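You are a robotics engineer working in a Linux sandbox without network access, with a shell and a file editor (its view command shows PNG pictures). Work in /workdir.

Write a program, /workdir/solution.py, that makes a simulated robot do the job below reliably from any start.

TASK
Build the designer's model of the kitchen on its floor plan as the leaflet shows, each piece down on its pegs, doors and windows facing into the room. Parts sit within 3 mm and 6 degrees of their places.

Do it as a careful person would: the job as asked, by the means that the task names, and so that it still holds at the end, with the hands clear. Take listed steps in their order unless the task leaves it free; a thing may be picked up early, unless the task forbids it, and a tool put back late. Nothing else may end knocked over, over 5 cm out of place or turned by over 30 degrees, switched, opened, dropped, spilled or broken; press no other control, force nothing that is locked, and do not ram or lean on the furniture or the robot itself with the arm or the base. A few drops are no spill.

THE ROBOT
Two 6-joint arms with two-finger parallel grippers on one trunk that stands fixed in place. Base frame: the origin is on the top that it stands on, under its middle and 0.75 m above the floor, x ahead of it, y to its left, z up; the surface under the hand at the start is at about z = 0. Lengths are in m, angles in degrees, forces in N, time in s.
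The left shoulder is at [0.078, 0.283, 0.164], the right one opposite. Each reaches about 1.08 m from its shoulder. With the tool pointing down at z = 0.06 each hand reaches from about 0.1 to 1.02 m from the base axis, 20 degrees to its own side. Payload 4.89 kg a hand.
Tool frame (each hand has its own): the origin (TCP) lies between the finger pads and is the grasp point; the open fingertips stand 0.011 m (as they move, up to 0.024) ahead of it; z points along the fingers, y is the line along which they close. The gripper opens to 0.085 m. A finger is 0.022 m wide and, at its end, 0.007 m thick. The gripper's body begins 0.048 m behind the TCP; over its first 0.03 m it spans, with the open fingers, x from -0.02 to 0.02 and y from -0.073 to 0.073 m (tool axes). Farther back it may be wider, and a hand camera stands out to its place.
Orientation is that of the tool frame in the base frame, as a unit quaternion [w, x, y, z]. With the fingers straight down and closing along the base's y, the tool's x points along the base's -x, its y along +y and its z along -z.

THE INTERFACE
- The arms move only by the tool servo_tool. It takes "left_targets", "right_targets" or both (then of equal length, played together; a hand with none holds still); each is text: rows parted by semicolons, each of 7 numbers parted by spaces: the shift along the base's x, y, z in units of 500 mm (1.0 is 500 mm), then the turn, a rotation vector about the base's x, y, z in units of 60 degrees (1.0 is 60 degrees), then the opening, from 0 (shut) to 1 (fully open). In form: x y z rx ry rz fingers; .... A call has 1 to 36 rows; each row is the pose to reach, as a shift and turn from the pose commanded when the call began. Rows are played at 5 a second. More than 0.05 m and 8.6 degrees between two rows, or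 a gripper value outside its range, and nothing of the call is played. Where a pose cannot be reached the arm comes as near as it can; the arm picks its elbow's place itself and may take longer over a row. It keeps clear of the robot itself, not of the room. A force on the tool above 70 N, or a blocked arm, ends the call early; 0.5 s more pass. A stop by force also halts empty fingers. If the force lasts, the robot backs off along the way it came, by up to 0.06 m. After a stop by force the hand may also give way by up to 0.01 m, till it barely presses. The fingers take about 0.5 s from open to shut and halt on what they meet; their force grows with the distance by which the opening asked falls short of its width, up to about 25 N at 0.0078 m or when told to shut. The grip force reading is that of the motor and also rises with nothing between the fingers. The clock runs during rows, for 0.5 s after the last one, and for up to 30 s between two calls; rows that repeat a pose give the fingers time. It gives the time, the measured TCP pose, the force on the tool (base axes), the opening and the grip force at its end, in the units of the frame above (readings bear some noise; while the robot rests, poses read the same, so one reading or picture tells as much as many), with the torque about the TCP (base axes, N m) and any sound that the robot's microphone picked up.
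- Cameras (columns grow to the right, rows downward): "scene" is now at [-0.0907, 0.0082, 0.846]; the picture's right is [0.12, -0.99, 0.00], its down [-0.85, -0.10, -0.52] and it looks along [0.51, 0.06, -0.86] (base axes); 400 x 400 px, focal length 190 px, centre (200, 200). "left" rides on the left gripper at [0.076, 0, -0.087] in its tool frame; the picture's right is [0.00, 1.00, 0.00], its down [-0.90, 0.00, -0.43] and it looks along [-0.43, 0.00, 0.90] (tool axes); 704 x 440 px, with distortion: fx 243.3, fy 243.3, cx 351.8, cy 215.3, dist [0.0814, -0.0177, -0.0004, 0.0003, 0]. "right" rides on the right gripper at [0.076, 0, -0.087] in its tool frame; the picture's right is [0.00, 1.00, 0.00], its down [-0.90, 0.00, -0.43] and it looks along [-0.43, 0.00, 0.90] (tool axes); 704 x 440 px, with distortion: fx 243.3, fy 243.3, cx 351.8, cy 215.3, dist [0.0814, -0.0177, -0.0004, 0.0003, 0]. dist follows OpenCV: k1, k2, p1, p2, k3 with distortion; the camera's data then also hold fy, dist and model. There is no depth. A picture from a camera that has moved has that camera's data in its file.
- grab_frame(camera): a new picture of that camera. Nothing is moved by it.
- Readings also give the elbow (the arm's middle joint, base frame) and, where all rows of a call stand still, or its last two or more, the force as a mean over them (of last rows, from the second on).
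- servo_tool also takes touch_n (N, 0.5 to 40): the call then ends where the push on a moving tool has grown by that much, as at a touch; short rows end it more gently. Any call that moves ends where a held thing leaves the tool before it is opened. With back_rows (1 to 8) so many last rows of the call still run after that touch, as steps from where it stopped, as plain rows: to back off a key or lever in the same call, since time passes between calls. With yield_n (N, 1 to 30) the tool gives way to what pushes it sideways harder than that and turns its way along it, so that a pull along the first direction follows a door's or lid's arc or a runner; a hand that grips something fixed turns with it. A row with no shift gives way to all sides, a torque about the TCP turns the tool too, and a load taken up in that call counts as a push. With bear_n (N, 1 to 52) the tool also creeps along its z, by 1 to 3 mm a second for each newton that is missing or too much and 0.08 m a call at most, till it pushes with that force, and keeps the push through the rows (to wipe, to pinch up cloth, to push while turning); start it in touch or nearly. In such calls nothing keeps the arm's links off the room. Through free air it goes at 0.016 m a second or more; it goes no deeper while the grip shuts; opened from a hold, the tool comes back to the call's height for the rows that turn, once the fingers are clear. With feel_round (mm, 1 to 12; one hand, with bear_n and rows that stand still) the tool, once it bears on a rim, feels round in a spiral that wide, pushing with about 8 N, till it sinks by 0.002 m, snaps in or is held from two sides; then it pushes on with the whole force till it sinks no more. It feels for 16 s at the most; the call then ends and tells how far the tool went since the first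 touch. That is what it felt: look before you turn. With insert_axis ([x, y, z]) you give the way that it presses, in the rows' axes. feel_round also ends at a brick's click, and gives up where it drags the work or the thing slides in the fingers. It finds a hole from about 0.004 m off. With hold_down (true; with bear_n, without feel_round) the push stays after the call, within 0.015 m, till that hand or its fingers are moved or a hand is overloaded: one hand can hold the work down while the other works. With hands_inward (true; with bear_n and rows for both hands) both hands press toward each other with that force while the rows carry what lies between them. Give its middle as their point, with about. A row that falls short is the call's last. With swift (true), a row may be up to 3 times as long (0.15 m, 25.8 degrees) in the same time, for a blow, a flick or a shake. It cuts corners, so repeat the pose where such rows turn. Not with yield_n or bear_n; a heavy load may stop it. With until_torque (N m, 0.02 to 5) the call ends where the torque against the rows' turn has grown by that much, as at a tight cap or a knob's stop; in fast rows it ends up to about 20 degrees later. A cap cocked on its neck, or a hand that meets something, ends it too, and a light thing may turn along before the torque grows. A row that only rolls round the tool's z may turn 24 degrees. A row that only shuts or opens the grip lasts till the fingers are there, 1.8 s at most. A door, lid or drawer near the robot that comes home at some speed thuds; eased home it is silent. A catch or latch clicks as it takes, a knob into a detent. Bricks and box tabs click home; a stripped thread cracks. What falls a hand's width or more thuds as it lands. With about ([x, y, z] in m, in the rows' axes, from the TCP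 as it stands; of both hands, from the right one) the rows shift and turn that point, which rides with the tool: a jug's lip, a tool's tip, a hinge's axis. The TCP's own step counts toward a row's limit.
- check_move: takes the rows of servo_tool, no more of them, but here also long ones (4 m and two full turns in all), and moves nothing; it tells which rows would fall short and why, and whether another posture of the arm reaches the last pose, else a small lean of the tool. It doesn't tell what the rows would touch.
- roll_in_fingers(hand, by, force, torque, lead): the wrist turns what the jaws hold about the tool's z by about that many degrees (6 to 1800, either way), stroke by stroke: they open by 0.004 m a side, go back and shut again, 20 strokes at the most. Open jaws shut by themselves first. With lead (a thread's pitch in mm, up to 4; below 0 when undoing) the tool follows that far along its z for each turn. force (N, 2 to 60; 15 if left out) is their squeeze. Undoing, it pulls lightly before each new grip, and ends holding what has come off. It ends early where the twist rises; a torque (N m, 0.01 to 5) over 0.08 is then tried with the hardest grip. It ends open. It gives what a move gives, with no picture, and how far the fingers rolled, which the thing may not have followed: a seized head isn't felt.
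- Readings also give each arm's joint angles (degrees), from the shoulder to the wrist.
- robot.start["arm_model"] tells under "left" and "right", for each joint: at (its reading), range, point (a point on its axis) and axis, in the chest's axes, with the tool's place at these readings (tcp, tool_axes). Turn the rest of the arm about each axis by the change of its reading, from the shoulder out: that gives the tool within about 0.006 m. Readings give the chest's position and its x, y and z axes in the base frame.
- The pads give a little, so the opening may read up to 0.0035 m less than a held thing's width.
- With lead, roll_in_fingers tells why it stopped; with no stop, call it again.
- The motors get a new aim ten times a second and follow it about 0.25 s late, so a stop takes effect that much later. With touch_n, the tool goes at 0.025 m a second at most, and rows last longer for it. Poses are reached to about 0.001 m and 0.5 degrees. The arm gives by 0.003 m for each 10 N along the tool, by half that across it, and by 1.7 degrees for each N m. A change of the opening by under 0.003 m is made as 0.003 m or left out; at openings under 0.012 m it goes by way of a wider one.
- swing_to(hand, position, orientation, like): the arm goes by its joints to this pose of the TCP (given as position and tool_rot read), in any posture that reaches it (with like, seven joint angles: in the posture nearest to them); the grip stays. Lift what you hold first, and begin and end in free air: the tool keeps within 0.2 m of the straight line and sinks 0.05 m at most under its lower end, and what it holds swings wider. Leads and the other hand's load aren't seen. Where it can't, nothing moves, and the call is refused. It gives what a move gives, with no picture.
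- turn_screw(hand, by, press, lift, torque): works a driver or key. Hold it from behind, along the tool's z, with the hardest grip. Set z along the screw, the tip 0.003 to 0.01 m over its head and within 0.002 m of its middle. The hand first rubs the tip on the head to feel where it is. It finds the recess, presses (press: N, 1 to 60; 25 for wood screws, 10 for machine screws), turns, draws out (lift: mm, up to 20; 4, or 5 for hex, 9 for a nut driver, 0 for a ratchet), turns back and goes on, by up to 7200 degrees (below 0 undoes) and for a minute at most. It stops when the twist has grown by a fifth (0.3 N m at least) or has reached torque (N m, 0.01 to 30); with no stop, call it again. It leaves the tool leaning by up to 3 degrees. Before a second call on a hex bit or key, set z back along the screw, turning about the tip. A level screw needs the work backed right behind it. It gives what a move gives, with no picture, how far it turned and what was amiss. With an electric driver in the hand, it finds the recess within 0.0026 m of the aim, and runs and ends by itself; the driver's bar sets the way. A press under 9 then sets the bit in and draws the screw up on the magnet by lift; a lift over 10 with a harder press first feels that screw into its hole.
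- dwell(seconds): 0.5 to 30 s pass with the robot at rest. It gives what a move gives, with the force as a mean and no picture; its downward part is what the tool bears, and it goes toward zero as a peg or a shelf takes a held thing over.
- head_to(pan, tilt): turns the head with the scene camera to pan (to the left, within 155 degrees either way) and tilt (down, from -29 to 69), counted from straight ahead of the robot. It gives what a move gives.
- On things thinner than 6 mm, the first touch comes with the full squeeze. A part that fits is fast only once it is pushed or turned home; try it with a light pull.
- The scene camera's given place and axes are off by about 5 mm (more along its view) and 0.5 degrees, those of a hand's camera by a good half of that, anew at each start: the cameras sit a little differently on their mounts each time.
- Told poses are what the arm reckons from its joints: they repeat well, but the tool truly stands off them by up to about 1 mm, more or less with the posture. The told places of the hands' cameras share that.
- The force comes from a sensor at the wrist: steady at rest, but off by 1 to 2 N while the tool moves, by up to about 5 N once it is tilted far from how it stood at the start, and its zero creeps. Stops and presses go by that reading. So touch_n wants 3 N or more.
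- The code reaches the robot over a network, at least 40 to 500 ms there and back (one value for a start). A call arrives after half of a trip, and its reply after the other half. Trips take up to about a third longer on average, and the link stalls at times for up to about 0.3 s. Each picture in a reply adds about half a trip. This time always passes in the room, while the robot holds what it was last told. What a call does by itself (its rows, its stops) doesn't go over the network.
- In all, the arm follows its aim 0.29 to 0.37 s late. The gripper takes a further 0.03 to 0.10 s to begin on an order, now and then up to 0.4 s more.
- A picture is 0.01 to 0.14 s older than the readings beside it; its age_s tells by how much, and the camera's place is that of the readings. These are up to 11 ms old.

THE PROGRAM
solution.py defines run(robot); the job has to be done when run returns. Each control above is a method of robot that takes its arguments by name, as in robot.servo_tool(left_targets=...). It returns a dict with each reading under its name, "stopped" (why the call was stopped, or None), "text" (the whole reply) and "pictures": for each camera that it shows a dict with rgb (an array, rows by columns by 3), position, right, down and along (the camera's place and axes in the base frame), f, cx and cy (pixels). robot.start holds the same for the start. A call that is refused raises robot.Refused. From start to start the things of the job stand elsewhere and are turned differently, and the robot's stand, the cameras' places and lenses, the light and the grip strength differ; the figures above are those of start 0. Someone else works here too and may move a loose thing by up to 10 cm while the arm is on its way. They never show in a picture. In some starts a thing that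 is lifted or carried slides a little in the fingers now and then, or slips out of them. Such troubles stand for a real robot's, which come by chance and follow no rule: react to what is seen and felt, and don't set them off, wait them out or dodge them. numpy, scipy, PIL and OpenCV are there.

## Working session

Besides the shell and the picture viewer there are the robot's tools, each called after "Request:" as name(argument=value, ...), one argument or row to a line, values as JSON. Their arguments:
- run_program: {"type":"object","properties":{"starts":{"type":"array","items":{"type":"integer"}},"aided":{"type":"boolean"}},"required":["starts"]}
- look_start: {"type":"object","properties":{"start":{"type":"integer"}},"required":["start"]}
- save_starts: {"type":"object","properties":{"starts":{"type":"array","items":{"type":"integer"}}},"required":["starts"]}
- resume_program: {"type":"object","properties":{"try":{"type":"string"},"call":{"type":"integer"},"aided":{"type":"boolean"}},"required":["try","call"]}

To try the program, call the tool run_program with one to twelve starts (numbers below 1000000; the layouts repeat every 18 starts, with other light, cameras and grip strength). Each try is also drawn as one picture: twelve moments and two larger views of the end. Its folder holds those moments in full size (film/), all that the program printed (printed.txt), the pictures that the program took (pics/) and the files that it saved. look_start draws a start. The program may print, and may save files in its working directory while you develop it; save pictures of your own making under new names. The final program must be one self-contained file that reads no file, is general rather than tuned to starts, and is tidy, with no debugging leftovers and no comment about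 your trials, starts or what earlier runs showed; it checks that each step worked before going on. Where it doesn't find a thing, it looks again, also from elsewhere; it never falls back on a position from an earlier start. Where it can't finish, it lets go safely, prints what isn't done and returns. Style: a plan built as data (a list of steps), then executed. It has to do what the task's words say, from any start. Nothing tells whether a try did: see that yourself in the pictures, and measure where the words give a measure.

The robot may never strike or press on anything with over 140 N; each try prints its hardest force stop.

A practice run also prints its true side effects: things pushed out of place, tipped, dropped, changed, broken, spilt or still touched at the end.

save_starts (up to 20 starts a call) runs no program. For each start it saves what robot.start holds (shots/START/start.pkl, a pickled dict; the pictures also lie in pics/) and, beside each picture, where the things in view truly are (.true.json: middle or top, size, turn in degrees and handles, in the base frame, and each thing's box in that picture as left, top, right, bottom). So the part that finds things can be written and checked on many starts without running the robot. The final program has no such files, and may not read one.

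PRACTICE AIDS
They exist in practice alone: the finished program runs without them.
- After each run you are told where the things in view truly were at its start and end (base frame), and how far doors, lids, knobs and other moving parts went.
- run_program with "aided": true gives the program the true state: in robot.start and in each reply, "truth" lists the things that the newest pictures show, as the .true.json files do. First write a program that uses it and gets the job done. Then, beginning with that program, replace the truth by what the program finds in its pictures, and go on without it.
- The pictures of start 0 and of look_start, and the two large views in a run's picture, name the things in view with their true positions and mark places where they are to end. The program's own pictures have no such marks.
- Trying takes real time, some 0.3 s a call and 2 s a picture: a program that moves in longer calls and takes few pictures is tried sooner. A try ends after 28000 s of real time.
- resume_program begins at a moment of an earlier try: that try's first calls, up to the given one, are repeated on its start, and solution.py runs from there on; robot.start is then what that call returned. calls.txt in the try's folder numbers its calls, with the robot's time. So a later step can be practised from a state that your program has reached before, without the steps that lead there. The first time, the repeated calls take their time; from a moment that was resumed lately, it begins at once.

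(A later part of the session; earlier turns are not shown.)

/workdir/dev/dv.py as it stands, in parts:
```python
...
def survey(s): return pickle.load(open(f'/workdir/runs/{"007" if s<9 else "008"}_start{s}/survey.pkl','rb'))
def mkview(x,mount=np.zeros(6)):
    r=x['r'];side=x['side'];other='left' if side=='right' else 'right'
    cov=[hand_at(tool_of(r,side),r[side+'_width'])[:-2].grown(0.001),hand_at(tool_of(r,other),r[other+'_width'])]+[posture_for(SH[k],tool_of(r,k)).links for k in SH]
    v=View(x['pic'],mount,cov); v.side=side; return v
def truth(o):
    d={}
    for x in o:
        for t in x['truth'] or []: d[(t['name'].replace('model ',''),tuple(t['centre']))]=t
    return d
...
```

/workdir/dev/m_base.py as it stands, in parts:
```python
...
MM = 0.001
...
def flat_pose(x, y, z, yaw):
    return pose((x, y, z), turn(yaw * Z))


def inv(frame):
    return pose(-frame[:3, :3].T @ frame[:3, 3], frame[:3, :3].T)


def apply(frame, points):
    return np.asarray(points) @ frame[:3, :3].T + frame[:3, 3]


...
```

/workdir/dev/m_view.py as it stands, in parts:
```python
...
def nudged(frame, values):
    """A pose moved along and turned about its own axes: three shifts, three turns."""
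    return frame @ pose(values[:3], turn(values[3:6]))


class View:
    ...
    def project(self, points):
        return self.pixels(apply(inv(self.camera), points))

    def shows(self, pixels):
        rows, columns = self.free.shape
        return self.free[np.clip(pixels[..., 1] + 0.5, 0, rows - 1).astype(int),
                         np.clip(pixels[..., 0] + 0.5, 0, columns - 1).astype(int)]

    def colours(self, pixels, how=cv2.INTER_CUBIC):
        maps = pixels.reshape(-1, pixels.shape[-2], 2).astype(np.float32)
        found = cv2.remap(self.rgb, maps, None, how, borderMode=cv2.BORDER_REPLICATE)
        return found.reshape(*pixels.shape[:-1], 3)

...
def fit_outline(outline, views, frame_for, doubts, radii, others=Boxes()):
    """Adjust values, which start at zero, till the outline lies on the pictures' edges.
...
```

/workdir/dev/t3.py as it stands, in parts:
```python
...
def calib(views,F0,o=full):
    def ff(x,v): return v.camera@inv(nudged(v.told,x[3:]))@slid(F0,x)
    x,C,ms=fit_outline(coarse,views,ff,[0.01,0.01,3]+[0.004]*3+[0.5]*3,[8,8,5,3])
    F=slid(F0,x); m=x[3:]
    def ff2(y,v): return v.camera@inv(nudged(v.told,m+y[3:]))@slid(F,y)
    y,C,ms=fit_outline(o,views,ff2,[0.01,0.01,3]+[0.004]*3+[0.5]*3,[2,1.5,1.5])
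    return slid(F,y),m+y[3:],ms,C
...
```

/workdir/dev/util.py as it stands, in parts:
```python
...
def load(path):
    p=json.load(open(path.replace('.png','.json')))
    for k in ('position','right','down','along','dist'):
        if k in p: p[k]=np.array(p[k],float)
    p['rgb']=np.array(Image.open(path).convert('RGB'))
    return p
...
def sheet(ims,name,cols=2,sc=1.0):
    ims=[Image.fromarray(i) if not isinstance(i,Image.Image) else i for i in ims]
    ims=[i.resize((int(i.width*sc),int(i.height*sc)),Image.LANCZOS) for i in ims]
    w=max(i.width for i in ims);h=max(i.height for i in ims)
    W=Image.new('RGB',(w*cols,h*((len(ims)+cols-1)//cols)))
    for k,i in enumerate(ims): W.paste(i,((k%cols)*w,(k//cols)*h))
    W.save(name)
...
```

```bash
cd /workdir; cat dev/m_view.py dev/t3.py dev/dv.py dev/x_survey.py
```

```text
# ----------------------------------------------------------------------------
# Pictures, and fitting the edges of a known shape to them
# ----------------------------------------------------------------------------

def nudged(frame, values):
    """A pose moved along and turned about its own axes: three shifts, three turns."""
    return frame @ pose(values[:3], turn(values[3:6]))


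class View:
    """A picture with its camera's pose, and what of it the robot itself covers."""

    def __init__(self, picture, mount=np.zeros(6), covers=()):
        self.rgb = picture["rgb"].astype(np.float32)
        self.focal = np.array([picture["f"], picture.get("fy", picture["f"])])
        self.centre = np.array([picture["cx"], picture["cy"]])
        self.lens = np.asarray(picture.get("dist", np.zeros(5)), float)
        axes = np.column_stack([picture["right"], picture["down"], picture["along"]])
        self.told = pose(picture["position"], Rotation.from_matrix(axes).as_matrix())
        self.camera = nudged(self.told, mount)
        self.free = self.uncovered(covers)

    @property
    def eye(self):
        return self.camera[:3, 3]

    def uncovered(self, covers, coarse=4):
        rows, columns = self.rgb.shape[:2]
        grid = np.mgrid[:rows:coarse, :columns:coarse][::-1].transpose(1, 2, 0) + (coarse - 1) / 2
        matrix = np.array([[self.focal[0], 0, self.centre[0]], [0, self.focal[1], self.centre[1]], Z])
        flat = cv2.undistortPoints(grid.reshape(-1, 1, 2), matrix, self.lens).reshape(-1, 2)
        far = apply(self.camera, unit(np.column_stack([flat, np.ones(len(flat))])))
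        covered = np.zeros(len(far), bool)
        for solid in covers:
            covered |= solid.hide(self.eye, far)
        covered = ndimage.binary_dilation(covered.reshape(grid.shape[:2]))
        free = ~np.kron(covered, np.ones((coarse, coarse), bool))[:rows, :columns]
        free[:3] = free[-3:] = free[:, :3] = free[:, -3:] = False
        return free

    def pixels(self, points):
        """Where points of the camera's own frame show; off the picture if they don't."""
        depth = points[..., 2]
        x, y = (points[..., i] / np.maximum(depth, 1e-6) for i in (0, 1))
        square = x * x + y * y
        shown = (depth > 0.01) & (square < 3.0)
        square = np.minimum(square, 3.0)
        k1, k2, p1, p2, k3 = self.lens
        bulge = 1 + square * (k1 + square * (k2 + square * k3))
        bent = np.stack([x * bulge + 2 * p1 * x * y + p2 * (square + 2 * x * x),
                         y * bulge + 2 * p2 * x * y + p1 * (square + 2 * y * y)], axis=-1)
        return np.where(shown[..., None], bent * self.focal + self.centre, -50.0)

    def project(self, points):
        return self.pixels(apply(inv(self.camera), points))

    def shows(self, pixels):
        rows, columns = self.free.shape
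        return self.free[np.clip(pixels[..., 1] + 0.5, 0, rows - 1).astype(int),
                         np.clip(pixels[..., 0] + 0.5, 0, columns - 1).astype(int)]

    def colours(self, pixels, how=cv2.INTER_CUBIC):
        maps = pixels.reshape(-1, pixels.shape[-2], 2).astype(np.float32)
        found = cv2.remap(self.rgb, maps, None, how, borderMode=cv2.BORDER_REPLICATE)
        return found.reshape(*pixels.shape[:-1], 3)

    def find_edges(self, pixels, normals, radius, bright_side):
        """Along each normal: the offset of the best edge within the radius, and its strength."""
        steps = np.arange(-radius - 3, radius + 3.01, 0.5)
        lines = pixels[:, None] + steps[:, None] * normals[:, None]
        sideways = (normals[:, ::-1] * [1, -1])[:, None]
        profile = sum(self.colours(lines + shift * sideways) for shift in (-1, 0, 1)) / 3
        slope = 2 * ndimage.gaussian_filter1d(profile, 1.3, axis=1, order=1)
        if bright_side:
            strength = np.maximum(slope @ [0.2, 0.3, 0.5], 0)
        else:
            strength = np.sqrt((slope ** 2).mean(2))
        before, here, after = strength[:, 5:-7], strength[:, 6:-6], strength[:, 7:-5]
        offsets = steps[6:-6]
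        peak = (here >= before) & (here > after)
        merit = peak * np.sqrt(here) * np.exp(-(offsets / radius) ** 2)
        best = np.arange(len(pixels)), merit.argmax(1)
        bend = np.minimum(before[best] - 2 * here[best] + after[best], -1e-6)
        fine = 0.25 * (before[best] - after[best]) / bend
        return offsets[best[1]] + np.clip(fine, -0.25, 0.25), here[best] * peak[best]


@dataclass
class Outline:
    """Sample points on a shape's edges, with each edge's direction and number."""
    points: np.ndarray
    ways: np.ndarray
    numbers: np.ndarray
    solid: Boxes = field(default_factory=Boxes)
    printed: bool = False

    @classmethod
    def of(cls, edges, step, **more):
        points, ways, numbers = [], [], []
        for number, (start, end) in enumerate(np.asarray(edges, float)):
            length = np.linalg.norm(end - start)
            inset = min(1.5 * MM, 0.3 * length) * unit(end - start)
            samples = spaced(start + inset, end - inset, min(step, max(length / 6, 2 * MM)))
            points += list(samples)
            ways += [unit(end - start)] * len(samples)
            numbers += [number] * len(samples)
        return cls(np.array(points), np.array(ways), np.array(numbers), **more)

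    def seen(self, view, frame, others):
        """The samples that a view shows of the shape at a pose."""
        points = apply(frame, self.points)
        index = np.flatnonzero(view.shows(view.project(points)))
        blockers = self.solid.grown(-0.15 * MM).at(frame) + others
        return index[~blockers.hide(view.eye, points[index])]


@dataclass
class Match:
    """What one view says about an outline: for each sample, where the edge was found."""
    view: View
    index: np.ndarray
    normals: np.ndarray
    found: np.ndarray
    strength: np.ndarray
    misses: np.ndarray = None

    @property
    def hits(self):
        return (self.strength > FAINT_EDGE) & (np.abs(self.misses) < 1.0)


FAINT_EDGE = 2.0


def match_edges(outline, view, frame, others, radius):
    index = outline.seen(view, frame, others)
    points = apply(frame, outline.points[index])
    pixels = view.project(points)
    tangents = view.project(points + MM * outline.ways[index] @ frame[:3, :3].T) - pixels
    scale = MM * view.focal[0] / np.linalg.norm(points - view.eye, axis=1)
    keep = np.linalg.norm(tangents, axis=1) > 0.3 * scale
    index, pixels, normals = index[keep], pixels[keep], unit(tangents[keep])[:, ::-1] * [1, -1]
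    if len(index) < 3:
        return None
    offsets, strength = view.find_edges(pixels, normals, radius, outline.printed)
    return Match(view, index, normals, pixels + offsets[:, None] * normals, strength, -offsets)


def fit_outline(outline, views, frame_for, doubts, radii, others=Boxes()):
    """Adjust values, which start at zero, till the outline lies on the pictures' edges.

    frame_for(values, view) is the shape's pose as that view sees it; doubts tell how far each
    value may well be off; radii are the search widths, in pixels, of the successive rounds.
    Returns the values, their covariance and the last round's matches.
    """
    doubts = np.asarray(doubts, float)
    values, steps = np.zeros(len(doubts)), np.diag(doubts * 1e-3)
    stiffness, matches = np.diag(doubts ** -2), []

    def misses_at(trial):
        return np.concatenate([
            ((m.view.project(apply(frame_for(trial, m.view), outline.points[m.index])) - m.found)
             * m.normals).sum(1) for m in matches])

    for radius in radii:
        matches = [match_edges(outline, view, frame_for(values, view), others, radius)
                   for view in views]
        matches = [m for m in matches if m]
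        if not matches:
            break
        misses = misses_at(values)
        slopes = np.column_stack([(misses_at(values + step) - misses) / step.sum() for step in steps])
        strength = np.concatenate([m.strength for m in matches])
        trust = np.clip((strength - FAINT_EDGE) / 6, 0, 1)
        change = np.zeros(len(doubts))
        for softness in np.array([0.5, 0.3, 0.2, 0.15, 0.15]) * radius + 0.15:
            weights = trust / (1 + ((misses + slopes @ change) / softness) ** 2) ** 2
            stiffness = slopes.T @ (weights[:, None] * slopes) + np.diag(doubts ** -2)
            change = -np.linalg.solve(stiffness, slopes.T @ (weights * misses) + values / doubts ** 2)
        values = values + change
        ends = np.cumsum([len(m.index) for m in matches])[:-1]
        for m, part in zip(matches, np.split(misses + slopes @ change, ends)):
            m.misses = part
    return values, np.linalg.inv(stiffness), matches


def share_hit(matches):
    """The share of the expected edge points that were found in place."""
    return np.concatenate([m.hits for m in matches]).mean() if matches else 0.0


def slid(frame, values):
    """A pose shifted on the table and turned about the vertical."""
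    return pose(frame[:3, 3] + [values[0], values[1], 0], turn(values[2] * Z) @ frame[:3, :3])
from dv import *
RECT=dict(plate=[-178,178,-131,131],island=[-57,-9.1,-113.7,3.9],sink=[-156.7,-125.1,-116.9,15.6],knee=[51.1,157.3,-119,-99.4],
 fridge=[-30.3,19.3,69.5,111.4],p1=[22,48.7,78.6,111.4],chest=[50.6,129.6,78.6,111.4],p2=[131.6,158.5,78.6,111.4],bin=[-147.3,-131.3,53.4,69.4],
 left=[-172,-160,-124,112],right=[160,172,-124,112],arch=[-171,-55,113,125],back=[-52,172,113,125])
if os.path.exists('dev/rect.pkl'): RECT=pickle.load(open('dev/rect.pkl','rb'))
def rect_edges(x0,x1,y0,y1,z):
    c=np.array([(x0,y0,z),(x0,y1,z),(x1,y1,z),(x1,y0,z)])*MM
    return [(c[i],c[(i+1)%4]) for i in range(4)]
def outl(names): return Outline.of([e for n in names for e in rect_edges(*RECT[n],20)],0.004,printed=True)
coarse=outl(['plate','island','sink','knee','fridge','chest']); full=outl(list(RECT))
def calib(views,F0,o=full):
    def ff(x,v): return v.camera@inv(nudged(v.told,x[3:]))@slid(F0,x)
    x,C,ms=fit_outline(coarse,views,ff,[0.01,0.01,3]+[0.004]*3+[0.5]*3,[8,8,5,3])
    F=slid(F0,x); m=x[3:]
    def ff2(y,v): return v.camera@inv(nudged(v.told,m+y[3:]))@slid(F,y)
    y,C,ms=fit_outline(o,views,ff2,[0.01,0.01,3]+[0.004]*3+[0.5]*3,[2,1.5,1.5])
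    return slid(F,y),m+y[3:],ms,C
if __name__=='__main__':
  acc={}
  for s in range(18):
    o=survey(s); t=[v for k,v in truth(o).items() if k[0]=='floor'][0]
    F0=flat_pose(*t['centre'][:2],0,t['yaw'])
    for side,ids in (('right',range(4)),('left',range(10,14))):
        views=[mkview(o[i]) for i in ids]
        F,m,ms,C=calib(views,F0)
        r=np.concatenate([k.misses[k.hits] for k in ms])
        print(s,side[0],np.round((F[:2,3]-F0[:2,3])*1000,1),round(yaw_of(F)-t['yaw'],2),np.round(m[:3]*1000,1),np.round(m[3:],2),round(share_hit(ms),2),round(r.std(),2),round(r.mean(),2),[round(k.misses[k.hits].mean(),2) for k in ms])
        for k in ms:
            cam=nudged(k.view.told,m); G=k.view.camera@inv(cam)@F
            P=full.points[k.index]; inw=np.cross(full.ways[k.index],Z)
            sc=((k.view.project(apply(G,P+MM*inw))-k.view.project(apply(G,P)))*k.normals).sum(1)
            for n,mi,c,h in zip(full.numbers[k.index],k.misses,sc,k.hits):
                if h: acc.setdefault(n,[]).append((-mi/c,1/c))
  print(np.sqrt(np.diag(C)).round(5))
  for i,n in enumerate(RECT):
    print(n,RECT[n],[ (round(np.median(np.array(acc[4*i+j])[:,0]),2),len(acc[4*i+j])) for j in range(4)])
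import sys,pickle,glob,time,os
sys.path.insert(0,'/workdir/dev')
from util import sheet,gam,Image
MODS=[m for m in ['base','solid','body','view','kit','floor','detect','arm','plan','work'] if os.path.exists(f'/workdir/dev/m_{m}.py')]
exec(compile(''.join(open(f'/workdir/dev/m_{m}.py').read() for m in MODS),'sol','exec'),globals())
SH={'left':np.array([0.06,0.42,0.164]),'right':np.array([0.06,-0.42,0.164])}
def tool_of(r,side):
    q=r[side+'_tool_rot']; return pose(r[side+'_position'],Rotation.from_quat([*q[1:],q[0]]).as_matrix())
def survey(s): return pickle.load(open(f'/workdir/runs/{"007" if s<9 else "008"}_start{s}/survey.pkl','rb'))
def mkview(x,mount=np.zeros(6)):
    r=x['r'];side=x['side'];other='left' if side=='right' else 'right'
    cov=[hand_at(tool_of(r,side),r[side+'_width'])[:-2].grown(0.001),hand_at(tool_of(r,other),r[other+'_width'])]+[posture_for(SH[k],tool_of(r,k)).links for k in SH]
    v=View(x['pic'],mount,cov); v.side=side; return v
def truth(o):
    d={}
    for x in o:
        for t in x['truth'] or []: d[(t['name'].replace('model ',''),tuple(t['centre']))]=t
    return d
def draw(v,pts,col=(255,0,0),im=None,sc=2):
    if im is None: im=cv2.resize(v.rgb.astype(np.uint8),None,fx=sc,fy=sc,interpolation=cv2.INTER_CUBIC)
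    for p in v.project(pts): 
        q=np.round((p+0.5)*sc-0.5).astype(int)
        if 0<=q[0]<im.shape[1] and 0<=q[1]<im.shape[0]: im[q[1]:q[1]+1+(sc>2),q[0]:q[0]+1+(sc>2)]=col
    return im
import pickle
DOWN=np.diag([-1.,1,-1])
def tool_pose(p,yaw,lean=(0,0,0)): return pose(p,turn(lean)@turn(yaw*Z)@DOWN)
class Arm:
    def __init__(s,robot,side):
        s.robot=robot;s.side=side;s.inward=1 if side=='right' else -1
        s.base=np.array([0.06,-0.42*s.inward,0.164]); s.reading=robot.start
        s.aim=s.measured(); s.opening=1
    def measured(s):
        q=s.reading[s.side+'_tool_rot']
        return pose(s.reading[s.side+'_position'],Rotation.from_quat([*q[1:],q[0]]).as_matrix())
    def yaw_lean(s,T):
        w=T[:3,3]-0.242*T[:3,2]-s.base
        psi=np.arctan2(w[1],w[0])-s.inward*np.arcsin(min(1,0.134/np.hypot(*w[:2])))
        n=np.array([-np.sin(psi),np.cos(psi),0]); a5=unit(np.cross(T[:3,2],n))
        rel=np.degrees(np.arctan2(np.cross(a5,T[:3,0])@T[:3,2],-a5@T[:3,0]))
        ax=np.cross(-Z,T[:3,2]); lean=unit(ax)*np.degrees(np.arctan2(np.linalg.norm(ax),-T[2,2]))
        yaw=yaw_of(turn(-lean)@T[:3,:3]@DOWN)
        ref=np.degrees(psi)+rel
        return ref+wrap(yaw-ref),lean
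    def go(s,T,hold=1):
        y0,l0=s.yaw_lean(s.aim);y1,l1=s.yaw_lean(T);p0=s.aim[:3,3];p1=T[:3,3]
        n=int(np.ceil(max(np.linalg.norm(p1-p0)/0.045,np.hypot(y1-y0,np.linalg.norm(l1-l0))/8,1)))
        path=[tool_pose(p0+(p1-p0)*t,y0+(y1-y0)*t,l0+(l1-l0)*t) for t in np.arange(1,n+1)/n]+[T]*hold
        while path:
            k=min(len(path),36)
            while sum(np.linalg.norm(rotvec_of(a@inv(b))) for a,b in zip(path[:k],[s.aim]+path))>170: k-=1
            rows=[np.r_[(P[:3,3]-s.aim[:3,3])/0.5,rotvec_of(P@inv(s.aim))/60,s.opening] for P in path[:k]]
            s.reading=s.robot.servo_tool(**{s.side+'_targets':'; '.join(' '.join('%.5f'%v for v in r) for r in rows)})
            if s.reading['stopped']: print('STOP',s.reading['stopped'])
            s.aim=path[k-1];path=path[k:]
        M=s.measured(); e=np.linalg.norm(M[:3,3]-T[:3,3])
        if e>0.003: print('off',s.side,e,T[:3,3])
def run(robot):
    out=[]
    arms={k:Arm(robot,k) for k in ('left','right')}
    def shot(a,T,tag):
        a.go(T,2)
        g=robot.grab_frame(camera=a.side)
        out.append(dict(tag=tag,side=a.side,aim=T,pic=g['pictures'][a.side],truth=g.get('truth'),r={k:v for k,v in a.reading.items() if k not in('pictures','truth')}))
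    def side_pose(a,x,yaw,tilt,z):
        s=a.inward
        lean=-tilt*s*X
        w=np.array([x,s*(-0.29+(x-0.025)*0.268),z+0.242*np.cos(np.radians(tilt))])
        R=tool_pose((0,0,0),yaw*s,lean)[:3,:3]
        return pose(w+0.242*R[:,2],R)
    for a in arms.values():
        a.go(shifted(a.aim,(0,0,0.33-a.aim[2,3])))
    arms['left'].go(tool_pose((0.5,0.33,0.33),0))
    for side in ('right','left'):
        a=arms[side]; s=a.inward
        shot(a,tool_pose((0.34,0,0.28),0,10*Y),'cal')
        shot(a,tool_pose((0.33,-0.02*s,0.19),-90*s),'cal')
        shot(a,tool_pose((0.33,0.02*s,0.19),90*s),'cal')
        shot(a,tool_pose((0.27,-0.03*s,0.24),180),'cal')
        for x,yaw,tilt,z in ((0.25,90,25,0.27),(0.42,90,25,0.28),(0.58,90,25,0.31),(0.54,0,25,0.32),(0.45,-90,0,0.27),(0.25,-90,0,0.26)):
            shot(a,side_pose(a,x,yaw,tilt,z),'side')
    pickle.dump(out,open('survey.pkl','wb'))
```

```bash
cd /workdir; sed -i 's/c=np.array(\[(x0,y0,z),(x0,y1,z),(x1,y1,z),(x1,y0,z)\])\*MM/c=np.array([(x0,y0,z),(x1,y0,z),(x1,y1,z),(x0,y1,z)])*MM/' dev/t3.py; time python dev/t3.py 2>&1 | sed 's/np.float64//g'
```

```text
0 r [-0.2 -0.8] -0.42 [1.2 1.6 4.2] [0.13 0.01 0.2 ] 0.76 0.36 -0.34 [(-0.33), (-0.37), (-0.34), (-0.32)]
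0 l [-0.2 -1.8] -0.27 [-2.  -0.5 -0.2] [-0.1   0.12  0.23] 0.75 0.39 -0.31 [(-0.35), (-0.29), (-0.26), (-0.29)]
1 r [ 0.7 -0.2] -0.25 [-1.7 -1.6 -6.4] [-0.09  0.26 -0.15] 0.75 0.36 -0.34 [(-0.34), (-0.4), (-0.31), (-0.29)]
1 l [ 0.6 -0.5] -0.18 [1.3 0.4 2.2] [-0.    0.25 -0.34] 0.76 0.37 -0.32 [(-0.31), (-0.28), (-0.38), (-0.32)]
2 r [ 0.1 -0.7] -0.28 [-0.2  3.8  0.1] [-0.46 -0.1   0.45] 0.74 0.36 -0.33 [(-0.34), (-0.37), (-0.31), (-0.32)]
2 l [ 0.1 -0.3] -0.15 [1.1 0.5 1.1] [-0.06 -0.    0.14] 0.73 0.36 -0.32 [(-0.3), (-0.32), (-0.37), (-0.28)]
3 r [1.4 0.4] 0.32 [-0.5  0.4  1.1] [0.01 0.02 0.03] 0.7 0.39 -0.21 [(-0.2), (-0.32), (-0.18), (-0.17)]
3 l [1.9 0.2] 0.09 [ 2.  -0.4  7.8] [0.08 0.01 0.64] 0.75 0.35 -0.34 [(-0.34), (-0.32), (-0.38), (-0.3)]
4 r [0.2 0.1] 0.2 [1.8 0.3 4.7] [0.03 0.33 0.13] 0.71 0.36 -0.27 [(-0.22), (-0.35), (-0.31), (-0.2)]
4 l [0.7 0.7] 0.07 [-0.6  1.8  5.6] [ 0.05 -0.34  0.24] 0.73 0.36 -0.3 [(-0.27), (-0.32), (-0.34), (-0.27)]
5 r [ 0.1 -0.1] -0.22 [-0.5  0.4 -2.7] [-0.16 -0.32  0.03] 0.75 0.36 -0.32 [(-0.3), (-0.33), (-0.35), (-0.31)]
5 l [ 0.3 -0.6] -0.28 [ 2.3 -0.6  4. ] [0.01 0.02 0.3 ] 0.72 0.37 -0.27 [(-0.25), (-0.22), (-0.32), (-0.26)]
6 r [0.2 0.9] 0.66 [ 1.8  3.3 -2.1] [ 0.23  0.22 -0.21] 0.76 0.35 -0.35 [(-0.34), (-0.4), (-0.38), (-0.29)]
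6 l [0.2 0.1] 0.49 [ 1.  -0.4 -1.8] [ 0.17 -0.05  0.12] 0.75 0.35 -0.34 [(-0.34), (-0.34), (-0.4), (-0.26)]
7 r [-0.3 -0.7] 0.32 [ 0.1 -0.5 -6.4] [-0.06  0.25  0.12] 0.77 0.37 -0.33 [(-0.32), (-0.38), (-0.33), (-0.28)]
7 l [-0.5 -0.8] 0.1 [-2.2  2.4 -5.1] [0.07 0.09 0.05] 0.78 0.37 -0.33 [(-0.3), (-0.36), (-0.36), (-0.32)]
8 r [1.1 1.1] -0.5 [-1.7  0.5 -0.1] [0.06 0.34 0.19] 0.75 0.36 -0.33 [(-0.33), (-0.38), (-0.32), (-0.3)]
8 l [1.3 0.8] -0.68 [ 0.6  1.3 -0.5] [-0.25  0.26  0.24] 0.75 0.36 -0.31 [(-0.33), (-0.28), (-0.37), (-0.28)]
9 r [1.2 0.5] 0.22 [-1.9 -0.1  2.5] [-0.27  0.19 -0.28] 0.76 0.36 -0.34 [(-0.34), (-0.35), (-0.34), (-0.33)]
9 l [ 1.4 -0.5] 0.05 [ 0.7 -0.1  0.2] [-0.1   0.01 -0.17] 0.74 0.37 -0.31 [(-0.33), (-0.3), (-0.31), (-0.28)]
10 r [1.2 0.7] 0.24 [-2.7 -0.4 -0.5] [-0.05  0.01 -0.15] 0.73 0.36 -0.29 [(-0.3), (-0.3), (-0.27), (-0.29)]
10 l [1.  0.1] 0.19 [-1.1  2.5 -0.6] [-0.07  0.29 -0.03] 0.74 0.35 -0.3 [(-0.3), (-0.29), (-0.33), (-0.27)]
11 r [-0.4  0.7] 0.5 [ 3.   0.3 -3.1] [-0.32  0.18 -0.32] 0.74 0.38 -0.29 [(-0.33), (-0.3), (-0.31), (-0.21)]
11 l [-0.3  0. ] 0.38 [ 0.5 -1.9 -0.5] [-0.02  0.23 -0.25] 0.73 0.37 -0.31 [(-0.33), (-0.31), (-0.32), (-0.29)]
12 r [-0.1 -0.1] -0.07 [ 0.3 -0.6 -1. ] [ 0.03  0.14 -0.29] 0.72 0.37 -0.28 [(-0.26), (-0.29), (-0.32), (-0.26)]
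12 l [ 0.4 -0.5] -0.67 [2.3 0.5 0.5] [-0.07  0.11  0.35] 0.74 0.36 -0.32 [(-0.32), (-0.3), (-0.38), (-0.28)]
13 r [0.5 0.1] 0.77 [-1.1  1.6 -3.9] [ 0.23  0.16 -0.2 ] 0.75 0.38 -0.31 [(-0.31), (-0.32), (-0.3), (-0.3)]
13 l [ 0.1 -0.1] 0.48 [ 3.2  0.2 -3.1] [ 0.06 -0.27 -0.21] 0.73 0.36 -0.29 [(-0.31), (-0.29), (-0.29), (-0.24)]
14 r [-0.2  0.8] 0.67 [ 0.2  0.  -4.2] [-0.01  0.22 -0.28] 0.68 0.37 -0.21 [(-0.2), (-0.31), (-0.21), (-0.12)]
14 l [-0.2  0.6] 0.45 [1.  2.8 4.5] [ 0.3  -0.11  0.16] 0.67 0.36 -0.21 [(-0.24), (-0.23), (-0.25), (-0.11)]
15 r [ 0.2 -0.2] 0.28 [-0.7 -1.8 -5.1] [-0.05  0.17 -0.35] 0.76 0.38 -0.31 [(-0.28), (-0.39), (-0.33), (-0.24)]
15 l [ 0.9 -0.6] 0.01 [-0.8 -0.4 -2.4] [-0.01 -0.05 -0.24] 0.75 0.37 -0.29 [(-0.3), (-0.34), (-0.25), (-0.27)]
16 r [0.4 0.8] -0.37 [ 2.6  3.2 -6.8] [-0.2   0.08 -0.01] 0.74 0.36 -0.3 [(-0.31), (-0.39), (-0.26), (-0.27)]
16 l [0.3 0.3] -0.47 [-1.2  2.8 -3.4] [-0.19  0.07 -0.18] 0.74 0.36 -0.27 [(-0.23), (-0.29), (-0.35), (-0.2)]
17 r [0.1 0.8] 0.43 [-1.  -0.1  8.7] [-0.32  0.37 -0.06] 0.74 0.35 -0.33 [(-0.32), (-0.37), (-0.34), (-0.29)]
17 l [0. 0.] 0.0 [1.3 1.8 6. ] [-0.19  0.05 -0.08] 0.72 0.35 -0.3 [(-0.29), (-0.34), (-0.34), (-0.23)]
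[8.0000e-05 1.2000e-04 1.1038e-01 2.8000e-04 2.7000e-04 1.1000e-04
 4.5500e-02 5.1710e-02 1.0744e-01]
plate [-178, 178, -131, 131] [((-0.08), 11132), ((0.05), 5951), ((-0.2), 7078), ((0.08), 6410)]
island [-57, -9.1, -113.7, 3.9] [((-0.63), 1807), ((-0.53), 4199), ((-0.92), 893), ((-1.0), 2462)]
sink [-156.7, -125.1, -116.9, 15.6] [((-0.35), 1007), ((-0.39), 3920), ((-1.15), 351), ((-0.96), 3452)]
knee [51.1, 157.3, -119, -99.4] [((-0.96), 2245), ((-0.74), 838), ((-0.4), 3607), ((-1.17), 155)]
fridge [-30.3, 19.3, 69.5, 111.4] [((-0.8), 1183), ((-0.99), 663), ((-0.79), 1109), ((-0.35), 1232)]
p1 [22, 48.7, 78.6, 111.4] [((-0.72), 710), ((-0.89), 622), ((-0.79), 606), ((-0.43), 949)]
chest [50.6, 129.6, 78.6, 111.4] [((-0.69), 1688), ((-1.31), 150), ((-0.76), 1487), ((-0.21), 945)]
p2 [131.6, 158.5, 78.6, 111.4] [((-0.69), 470), ((0.02), 143), ((-0.69), 379), ((0.31), 714)]
bin [-147.3, -131.3, 53.4, 69.4] [((-0.92), 407), ((-1.13), 368), ((-0.55), 476), ((-0.21), 577)]
left [-172, -160, -124, 112] [((-1.13), 134), ((0.02), 6223), ((-1.03), 86), ((-1.74), 49)]
right [160, 172, -124, 112] [((-1.16), 33), ((-1.48), 133), ((-0.81), 82), ((-0.14), 6804)]
arch [-171, -55, 113, 125] [((-0.7), 1147), ((-1.2), 68), ((-0.97), 249), ((-1.26), 78)]
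Traceback (most recent call last):
  File "/workdir/dev/t3.py", line 36, in <module>
    print(n,RECT[n],[ (round(np.median(np.array(acc[4*i+j])[:,0]),2),len(acc[4*i+j])) for j in range(4)])
                                                ~~~^^^^^^^
KeyError: 49
real	0m24.645s
user	0m38.566s
sys	0m2.404s
```

```bash
cd /workdir; cat dev/util.py | head -40; cat > dev/t4.py <<'E'
from dv import *
o=survey(0)
ims=[o[i]['pic']['rgb'] for i in (5,6,15,16)]
Image.fromarray(np.vstack([np.hstack(ims[:2]),np.hstack(ims[2:])])).save('/tmp/a.png')
E
python dev/t4.py; grep -A22 "^start 0\|^0" alltruth.txt | head -30
```

```text
import numpy as np, cv2, json, pickle
from PIL import Image
def load(path):
    p=json.load(open(path.replace('.png','.json')))
    for k in ('position','right','down','along','dist'):
        if k in p: p[k]=np.array(p[k],float)
    p['rgb']=np.array(Image.open(path).convert('RGB'))
    return p
def K(p): return np.array([[p['f'],0,p['cx']],[0,p.get('fy',p['f']),p['cy']],[0,0,1.]])
def Rm(p):
    R=np.array([p['right'],p['down'],p['along']]); u,s,v=np.linalg.svd(R); return u@v
def ray(p,uv):
    uv=np.array(uv,float).reshape(-1,1,2)
    n=cv2.undistortPoints(uv,K(p),p.get('dist',np.zeros(5))).reshape(-1,2)
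    return np.c_[n,np.ones(len(n))]@Rm(p)
def onz(p,uv,z):
    d=ray(p,uv); t=(z-p['position'][2])/d[:,2]; return p['position']+d*t[:,None]
def proj(p,X):
    X=np.array(X,float).reshape(-1,3); c=(X-p['position'])@Rm(p).T
    return cv2.projectPoints(c,np.zeros(3),np.zeros(3),K(p),p.get('dist',np.zeros(5)))[0].reshape(-1,2)
def tri(obs):
    A=np.zeros((3,3));b=np.zeros(3)
    for p,uv in obs:
        d=ray(p,uv)[0]; d/=np.linalg.norm(d); M=np.eye(3)-np.outer(d,d); A+=M;b+=M@p['position']
    return np.linalg.solve(A,b)
def sheet(ims,name,cols=2,sc=1.0):
    ims=[Image.fromarray(i) if not isinstance(i,Image.Image) else i for i in ims]
    ims=[i.resize((int(i.width*sc),int(i.height*sc)),Image.LANCZOS) for i in ims]
    w=max(i.width for i in ims);h=max(i.height for i in ims)
    W=Image.new('RGB',(w*cols,h*((len(ims)+cols-1)//cols)))
    for k,i in enumerate(ims): W.paste(i,((k%cols)*w,(k//cols)*h))
    W.save(name)
def gam(im,g=0.6): return (255*(im/255.)**g).astype(np.uint8)
```

View /tmp/a.png

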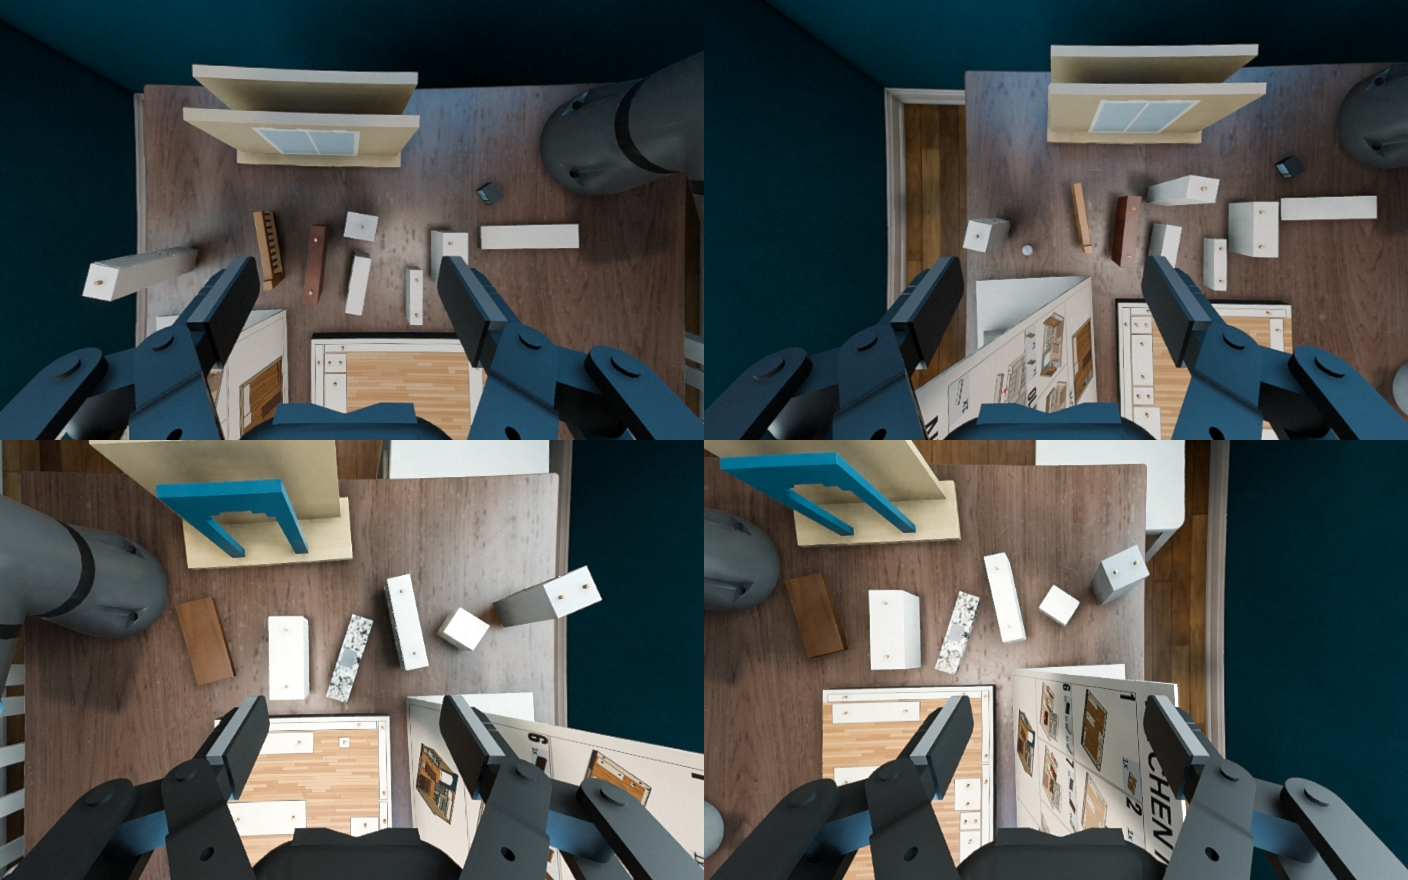

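```bash
cd /workdir; cat > dev/t4.py <<'E'
from dv import *
ims=[]
for s in range(18):
    o=survey(s); ims.append(o[5]['pic']['rgb'][20:330,60:644])
sheet(ims,'/tmp/a.png',cols=3,sc=0.8)
E
python dev/t4.py; head -24 alltruth.txt | cut -c1-200
```

```text
--- 0 16
   beadboard niche    [0.324, -0.195, 0.017] [0.079, 0.018, 0.033] -90.0 0 [0.0, 0.033] []
   china cupboard     [0.409, -0.217, 0.024] [0.079, 0.022, 0.047] -100.0 0 [0.0, 0.047] []
   crown molding      [0.156, -0.282, 0.006] [0.136, 0.033, 0.012] 1.0 0 [0.0, 0.012] []
   drawer chest       [0.277, -0.251, 0.028] [0.079, 0.033, 0.056] -90.0 0 [0.0, 0.056] []
   floor              [0.346, 0.046, 0.013] [0.356, 0.262, 0.026] -89.0 0 [0.0, 0.026] []
   fridge             [0.669, 0.388, 0.052] [0.05, 0.042, 0.104] -156.0 0 [0.0, 0.104] []
   fridge cupboard    [0.584, 0.354, 0.016] [0.05, 0.042, 0.032] 147.0 0 [0.0, 0.032] []
   hutch wall         [0.29, 0.526, 0.078] [0.224, 0.012, 0.14] 4.0 0 [0.008, 0.148] []
   island base        [0.325, 0.313, 0.025] [0.048, 0.118, 0.049] -180.0 0 [0.0, 0.049] []
   island top         [0.194, 0.339, 0.005] [0.055, 0.126, 0.01] 15.0 0 [0.0, 0.01] []
   microwave          [0.21, -0.347, 0.009] [0.02, 0.028, 0.017] 34.0 0 [0.0, 0.017] []
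   pantry             [0.408, -0.303, 0.066] [0.027, 0.033, 0.131] -100.0 0 [0.0, 0.131] []
   pantry             [0.671, -0.247, 0.066] [0.027, 0.033, 0.131] -13.0 0 [0.0, 0.131] []
   pedal bin          [0.624, -0.215, 0.012] [0.016, 0.016, 0.023] 128.0 0 [0.0, 0.023] []
   sink counter       [0.414, 0.312, 0.012] [0.034, 0.135, 0.024] 162.0 0 [0.0, 0.024] []
   sink unit          [0.498, 0.364, 0.024] [0.032, 0.133, 0.047] -168.0 0 [0.0, 0.047] []
--- 1 16
   beadboard niche    [0.349, -0.204, 0.017] [0.079, 0.018, 0.033] -83.0 0 [0.0, 0.033] []
   china cupboard     [0.42, -0.194, 0.024] [0.079, 0.022, 0.047] -91.0 0 [0.0, 0.047] []
   crown molding      [0.152, -0.341, 0.006] [0.136, 0.033, 0.012] -86.0 0 [0.0, 0.012] []
   drawer chest       [0.278, -0.197, 0.028] [0.079, 0.033, 0.056] 118.0 0 [0.0, 0.056] []
   floor              [0.364, 0.051, 0.013] [0.356, 0.262, 0.026] -91.0 0 [0.0, 0.026] []
   fridge             [0.566, 0.331, 0.052] [0.05, 0.042, 0.104] 43.0 0 [0.0, 0.104] []
```

View /tmp/a.png

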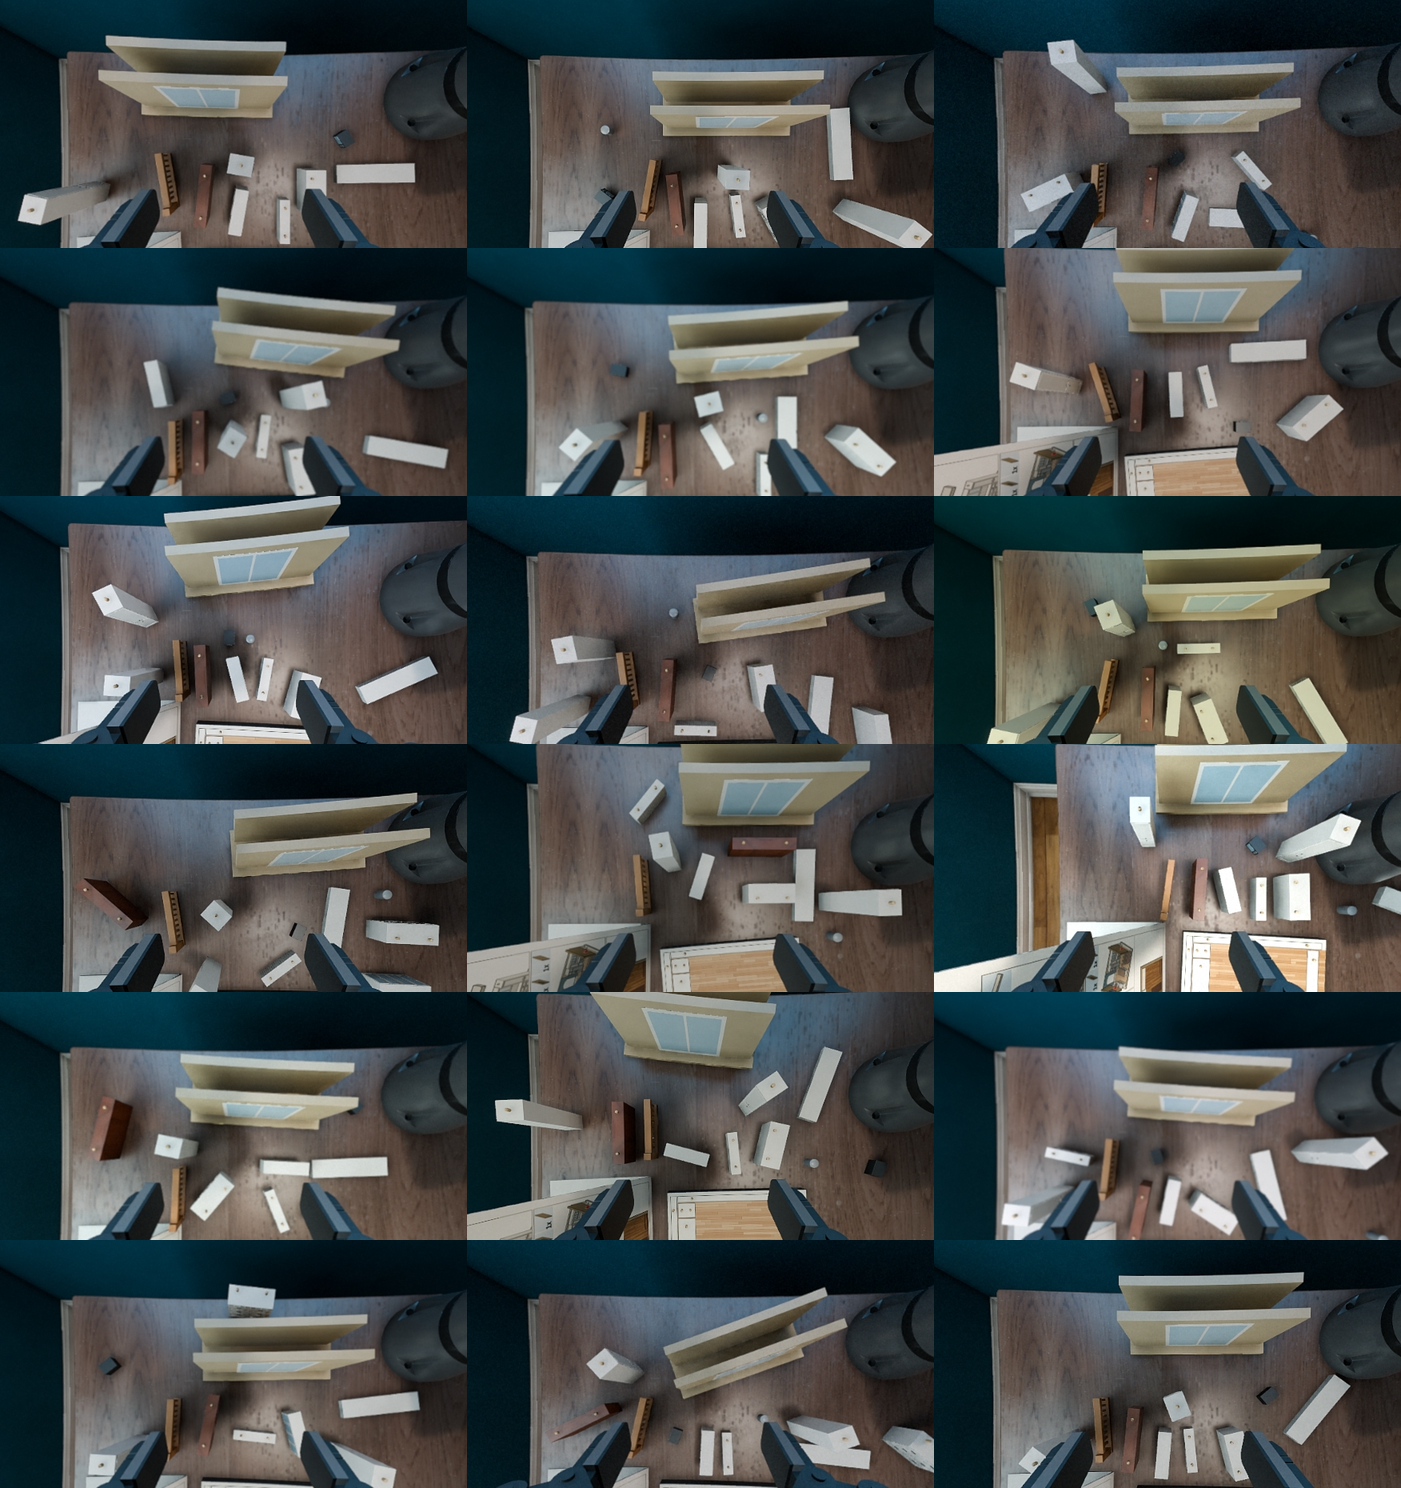

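```bash
cd /workdir; cat dev/ex2.py | head -30; cat dev/t2.py; python - <<'E'
import pickle
o=pickle.load(open('/workdir/runs/004_start0/ex2.pkl','rb'))
print(type(o),len(o))
for x in (o if isinstance(o,list) else o.values()):
    if isinstance(x,dict): print({k:(v if k in('tag','side') else type(v).__name__) for k,v in x.items()})
    else: print([type(y).__name__ for y in x])
E
```

```text
import pickle
def run(robot):
    L=Arm(robot,'left');A=Arm(robot,'right')
    out=[]
    def shot(arm,T,d,tilt,yaw,tag):
        p,R=look_pose(T,d,tilt,yaw)
        r=arm.go(p,R,hold=2)
        g=robot.grab_frame(camera=arm.side)
        print(tag,np.round(p,3),r[arm.side+'_position'],list(g))
        out.append(dict(tag=tag,pic=g['pictures'][arm.side],truth=g.get('truth'),pos=r[arm.side+'_position'],rot=r[arm.side+'_tool_rot']))
    L.go([0.45,0.55,0.36])
    shot(A,[0.346,0.046,0.02],0.30,10,0,'floor')
    shot(A,[0.40,-0.04,0.02],0.17,20,0,'floor_fr')
    shot(A,[0.40,0.13,0.02],0.17,20,0,'floor_fl')
    shot(A,[0.28,0.13,0.02],0.17,20,0,'floor_nl')
    shot(A,[0.28,-0.04,0.02],0.17,20,0,'floor_nr')
    A.go([0.4,-0.1,0.3])
    shot(A,[0.25,-0.28,0.0],0.33,20,0,'r1')
    shot(A,[0.5,-0.28,0.0],0.33,20,0,'r2')
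    shot(A,[0.38,-0.42,0.05],0.33,20,0,'r3')
    shot(L,[0.58,0.36,0.0],0.3,20,0,'l1')
    shot(L,[0.33,0.36,0.0],0.3,20,0,'l2')
    shot(L,[0.3,0.5,0.05],0.3,20,0,'l3')
    pickle.dump(out,open('ex2.pkl','wb'))
from dv import *
o=survey(11)
ims=[]
for i in (3,4,9,17):
    t=time.time(); v=mkview(o[i]); print(time.time()-t)
    im=gam(v.rgb,0.6); im[~v.free]=(im[~v.free]*0.7+np.array([70,0,0])).astype(np.uint8); ims.append(im)
sheet(ims,'pics/a.png',2,0.9)
for x in o[:10]:
    P=posture_for(SH['right'],tool_of(x['r'],'right')); print(round(P.heading,1),round(P.twist,1),x['r']['right_joint angles'])
<class 'list'> 11
{'tag': 'floor', 'pic': 'dict', 'truth': 'list', 'pos': 'list', 'rot': 'list'}
{'tag': 'floor_fr', 'pic': 'dict', 'truth': 'list', 'pos': 'list', 'rot': 'list'}
{'tag': 'floor_fl', 'pic': 'dict', 'truth': 'list', 'pos': 'list', 'rot': 'list'}
{'tag': 'floor_nl', 'pic': 'dict', 'truth': 'list', 'pos': 'list', 'rot': 'list'}
{'tag': 'floor_nr', 'pic': 'dict', 'truth': 'list', 'pos': 'list', 'rot': 'list'}
{'tag': 'r1', 'pic': 'dict', 'truth': 'list', 'pos': 'list', 'rot': 'list'}
{'tag': 'r2', 'pic': 'dict', 'truth': 'list', 'pos': 'list', 'rot': 'list'}
{'tag': 'r3', 'pic': 'dict', 'truth': 'list', 'pos': 'list', 'rot': 'list'}
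{'tag': 'l1', 'pic': 'dict', 'truth': 'list', 'pos': 'list', 'rot': 'list'}
{'tag': 'l2', 'pic': 'dict', 'truth': 'list', 'pos': 'list', 'rot': 'list'}
{'tag': 'l3', 'pic': 'dict', 'truth': 'list', 'pos': 'list', 'rot': 'list'}
```

```bash
cd /workdir; cat > dev/t5.py <<'E'
from t3 import *
R=5
xs=(np.arange(-185*R,185*R)+0.5)/R; ys=(np.arange(138*R,-138*R,-1)-0.5)/R
acc={z:[0,0] for z in (20,24)}
for s in (0,1,2,5,6,7,9,11,12,13,15,16,17):
    o=survey(s); t=[v for k,v in truth(o).items() if k[0]=='floor'][0]
    F0=flat_pose(*t['centre'][:2],0,t['yaw'])
    for side,ids in (('right',range(4)),('left',range(10,14))):
        views=[mkview(o[i]) for i in ids]
        F,m,ms,C=calib(views,F0)
        for v in views:
            v.camera=nudged(v.told,m)
            x,C,ms=fit_outline(full,[v],lambda y,v:v.camera@inv(nudged(v.camera,y))@F,[0.001]*3+[0.2]*3,[1.5,1.5])
            v.camera=nudged(v.camera,x)
            for z in acc:
                G=np.stack(list(np.meshgrid(xs,ys))+[np.full((len(ys),len(xs)),z)],-1)[::1,::1]*MM
                P=apply(F,G).astype(np.float32); px=v.project(P)
                w=v.shows(px)*(0.25/np.linalg.norm(P-v.eye,axis=-1))**6
                c=v.colours(px); c=c/np.percentile(c[w>0],90,axis=0)
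                acc[z][0]=acc[z][0]+c*w[...,None]; acc[z][1]=acc[z][1]+w
for z in acc:
    im=acc[z][0]/np.maximum(acc[z][1],1e-6)[...,None]
    np.save(f'/tmp/ortho{z}.npy',im.astype(np.float32))
    Image.fromarray(np.clip(im*235,0,255).astype(np.uint8)).save(f'/tmp/ortho{z}.png')
E
time python dev/t5.py
```

```text
real	2m6.563s
user	2m17.383s
sys	0m6.864s
```

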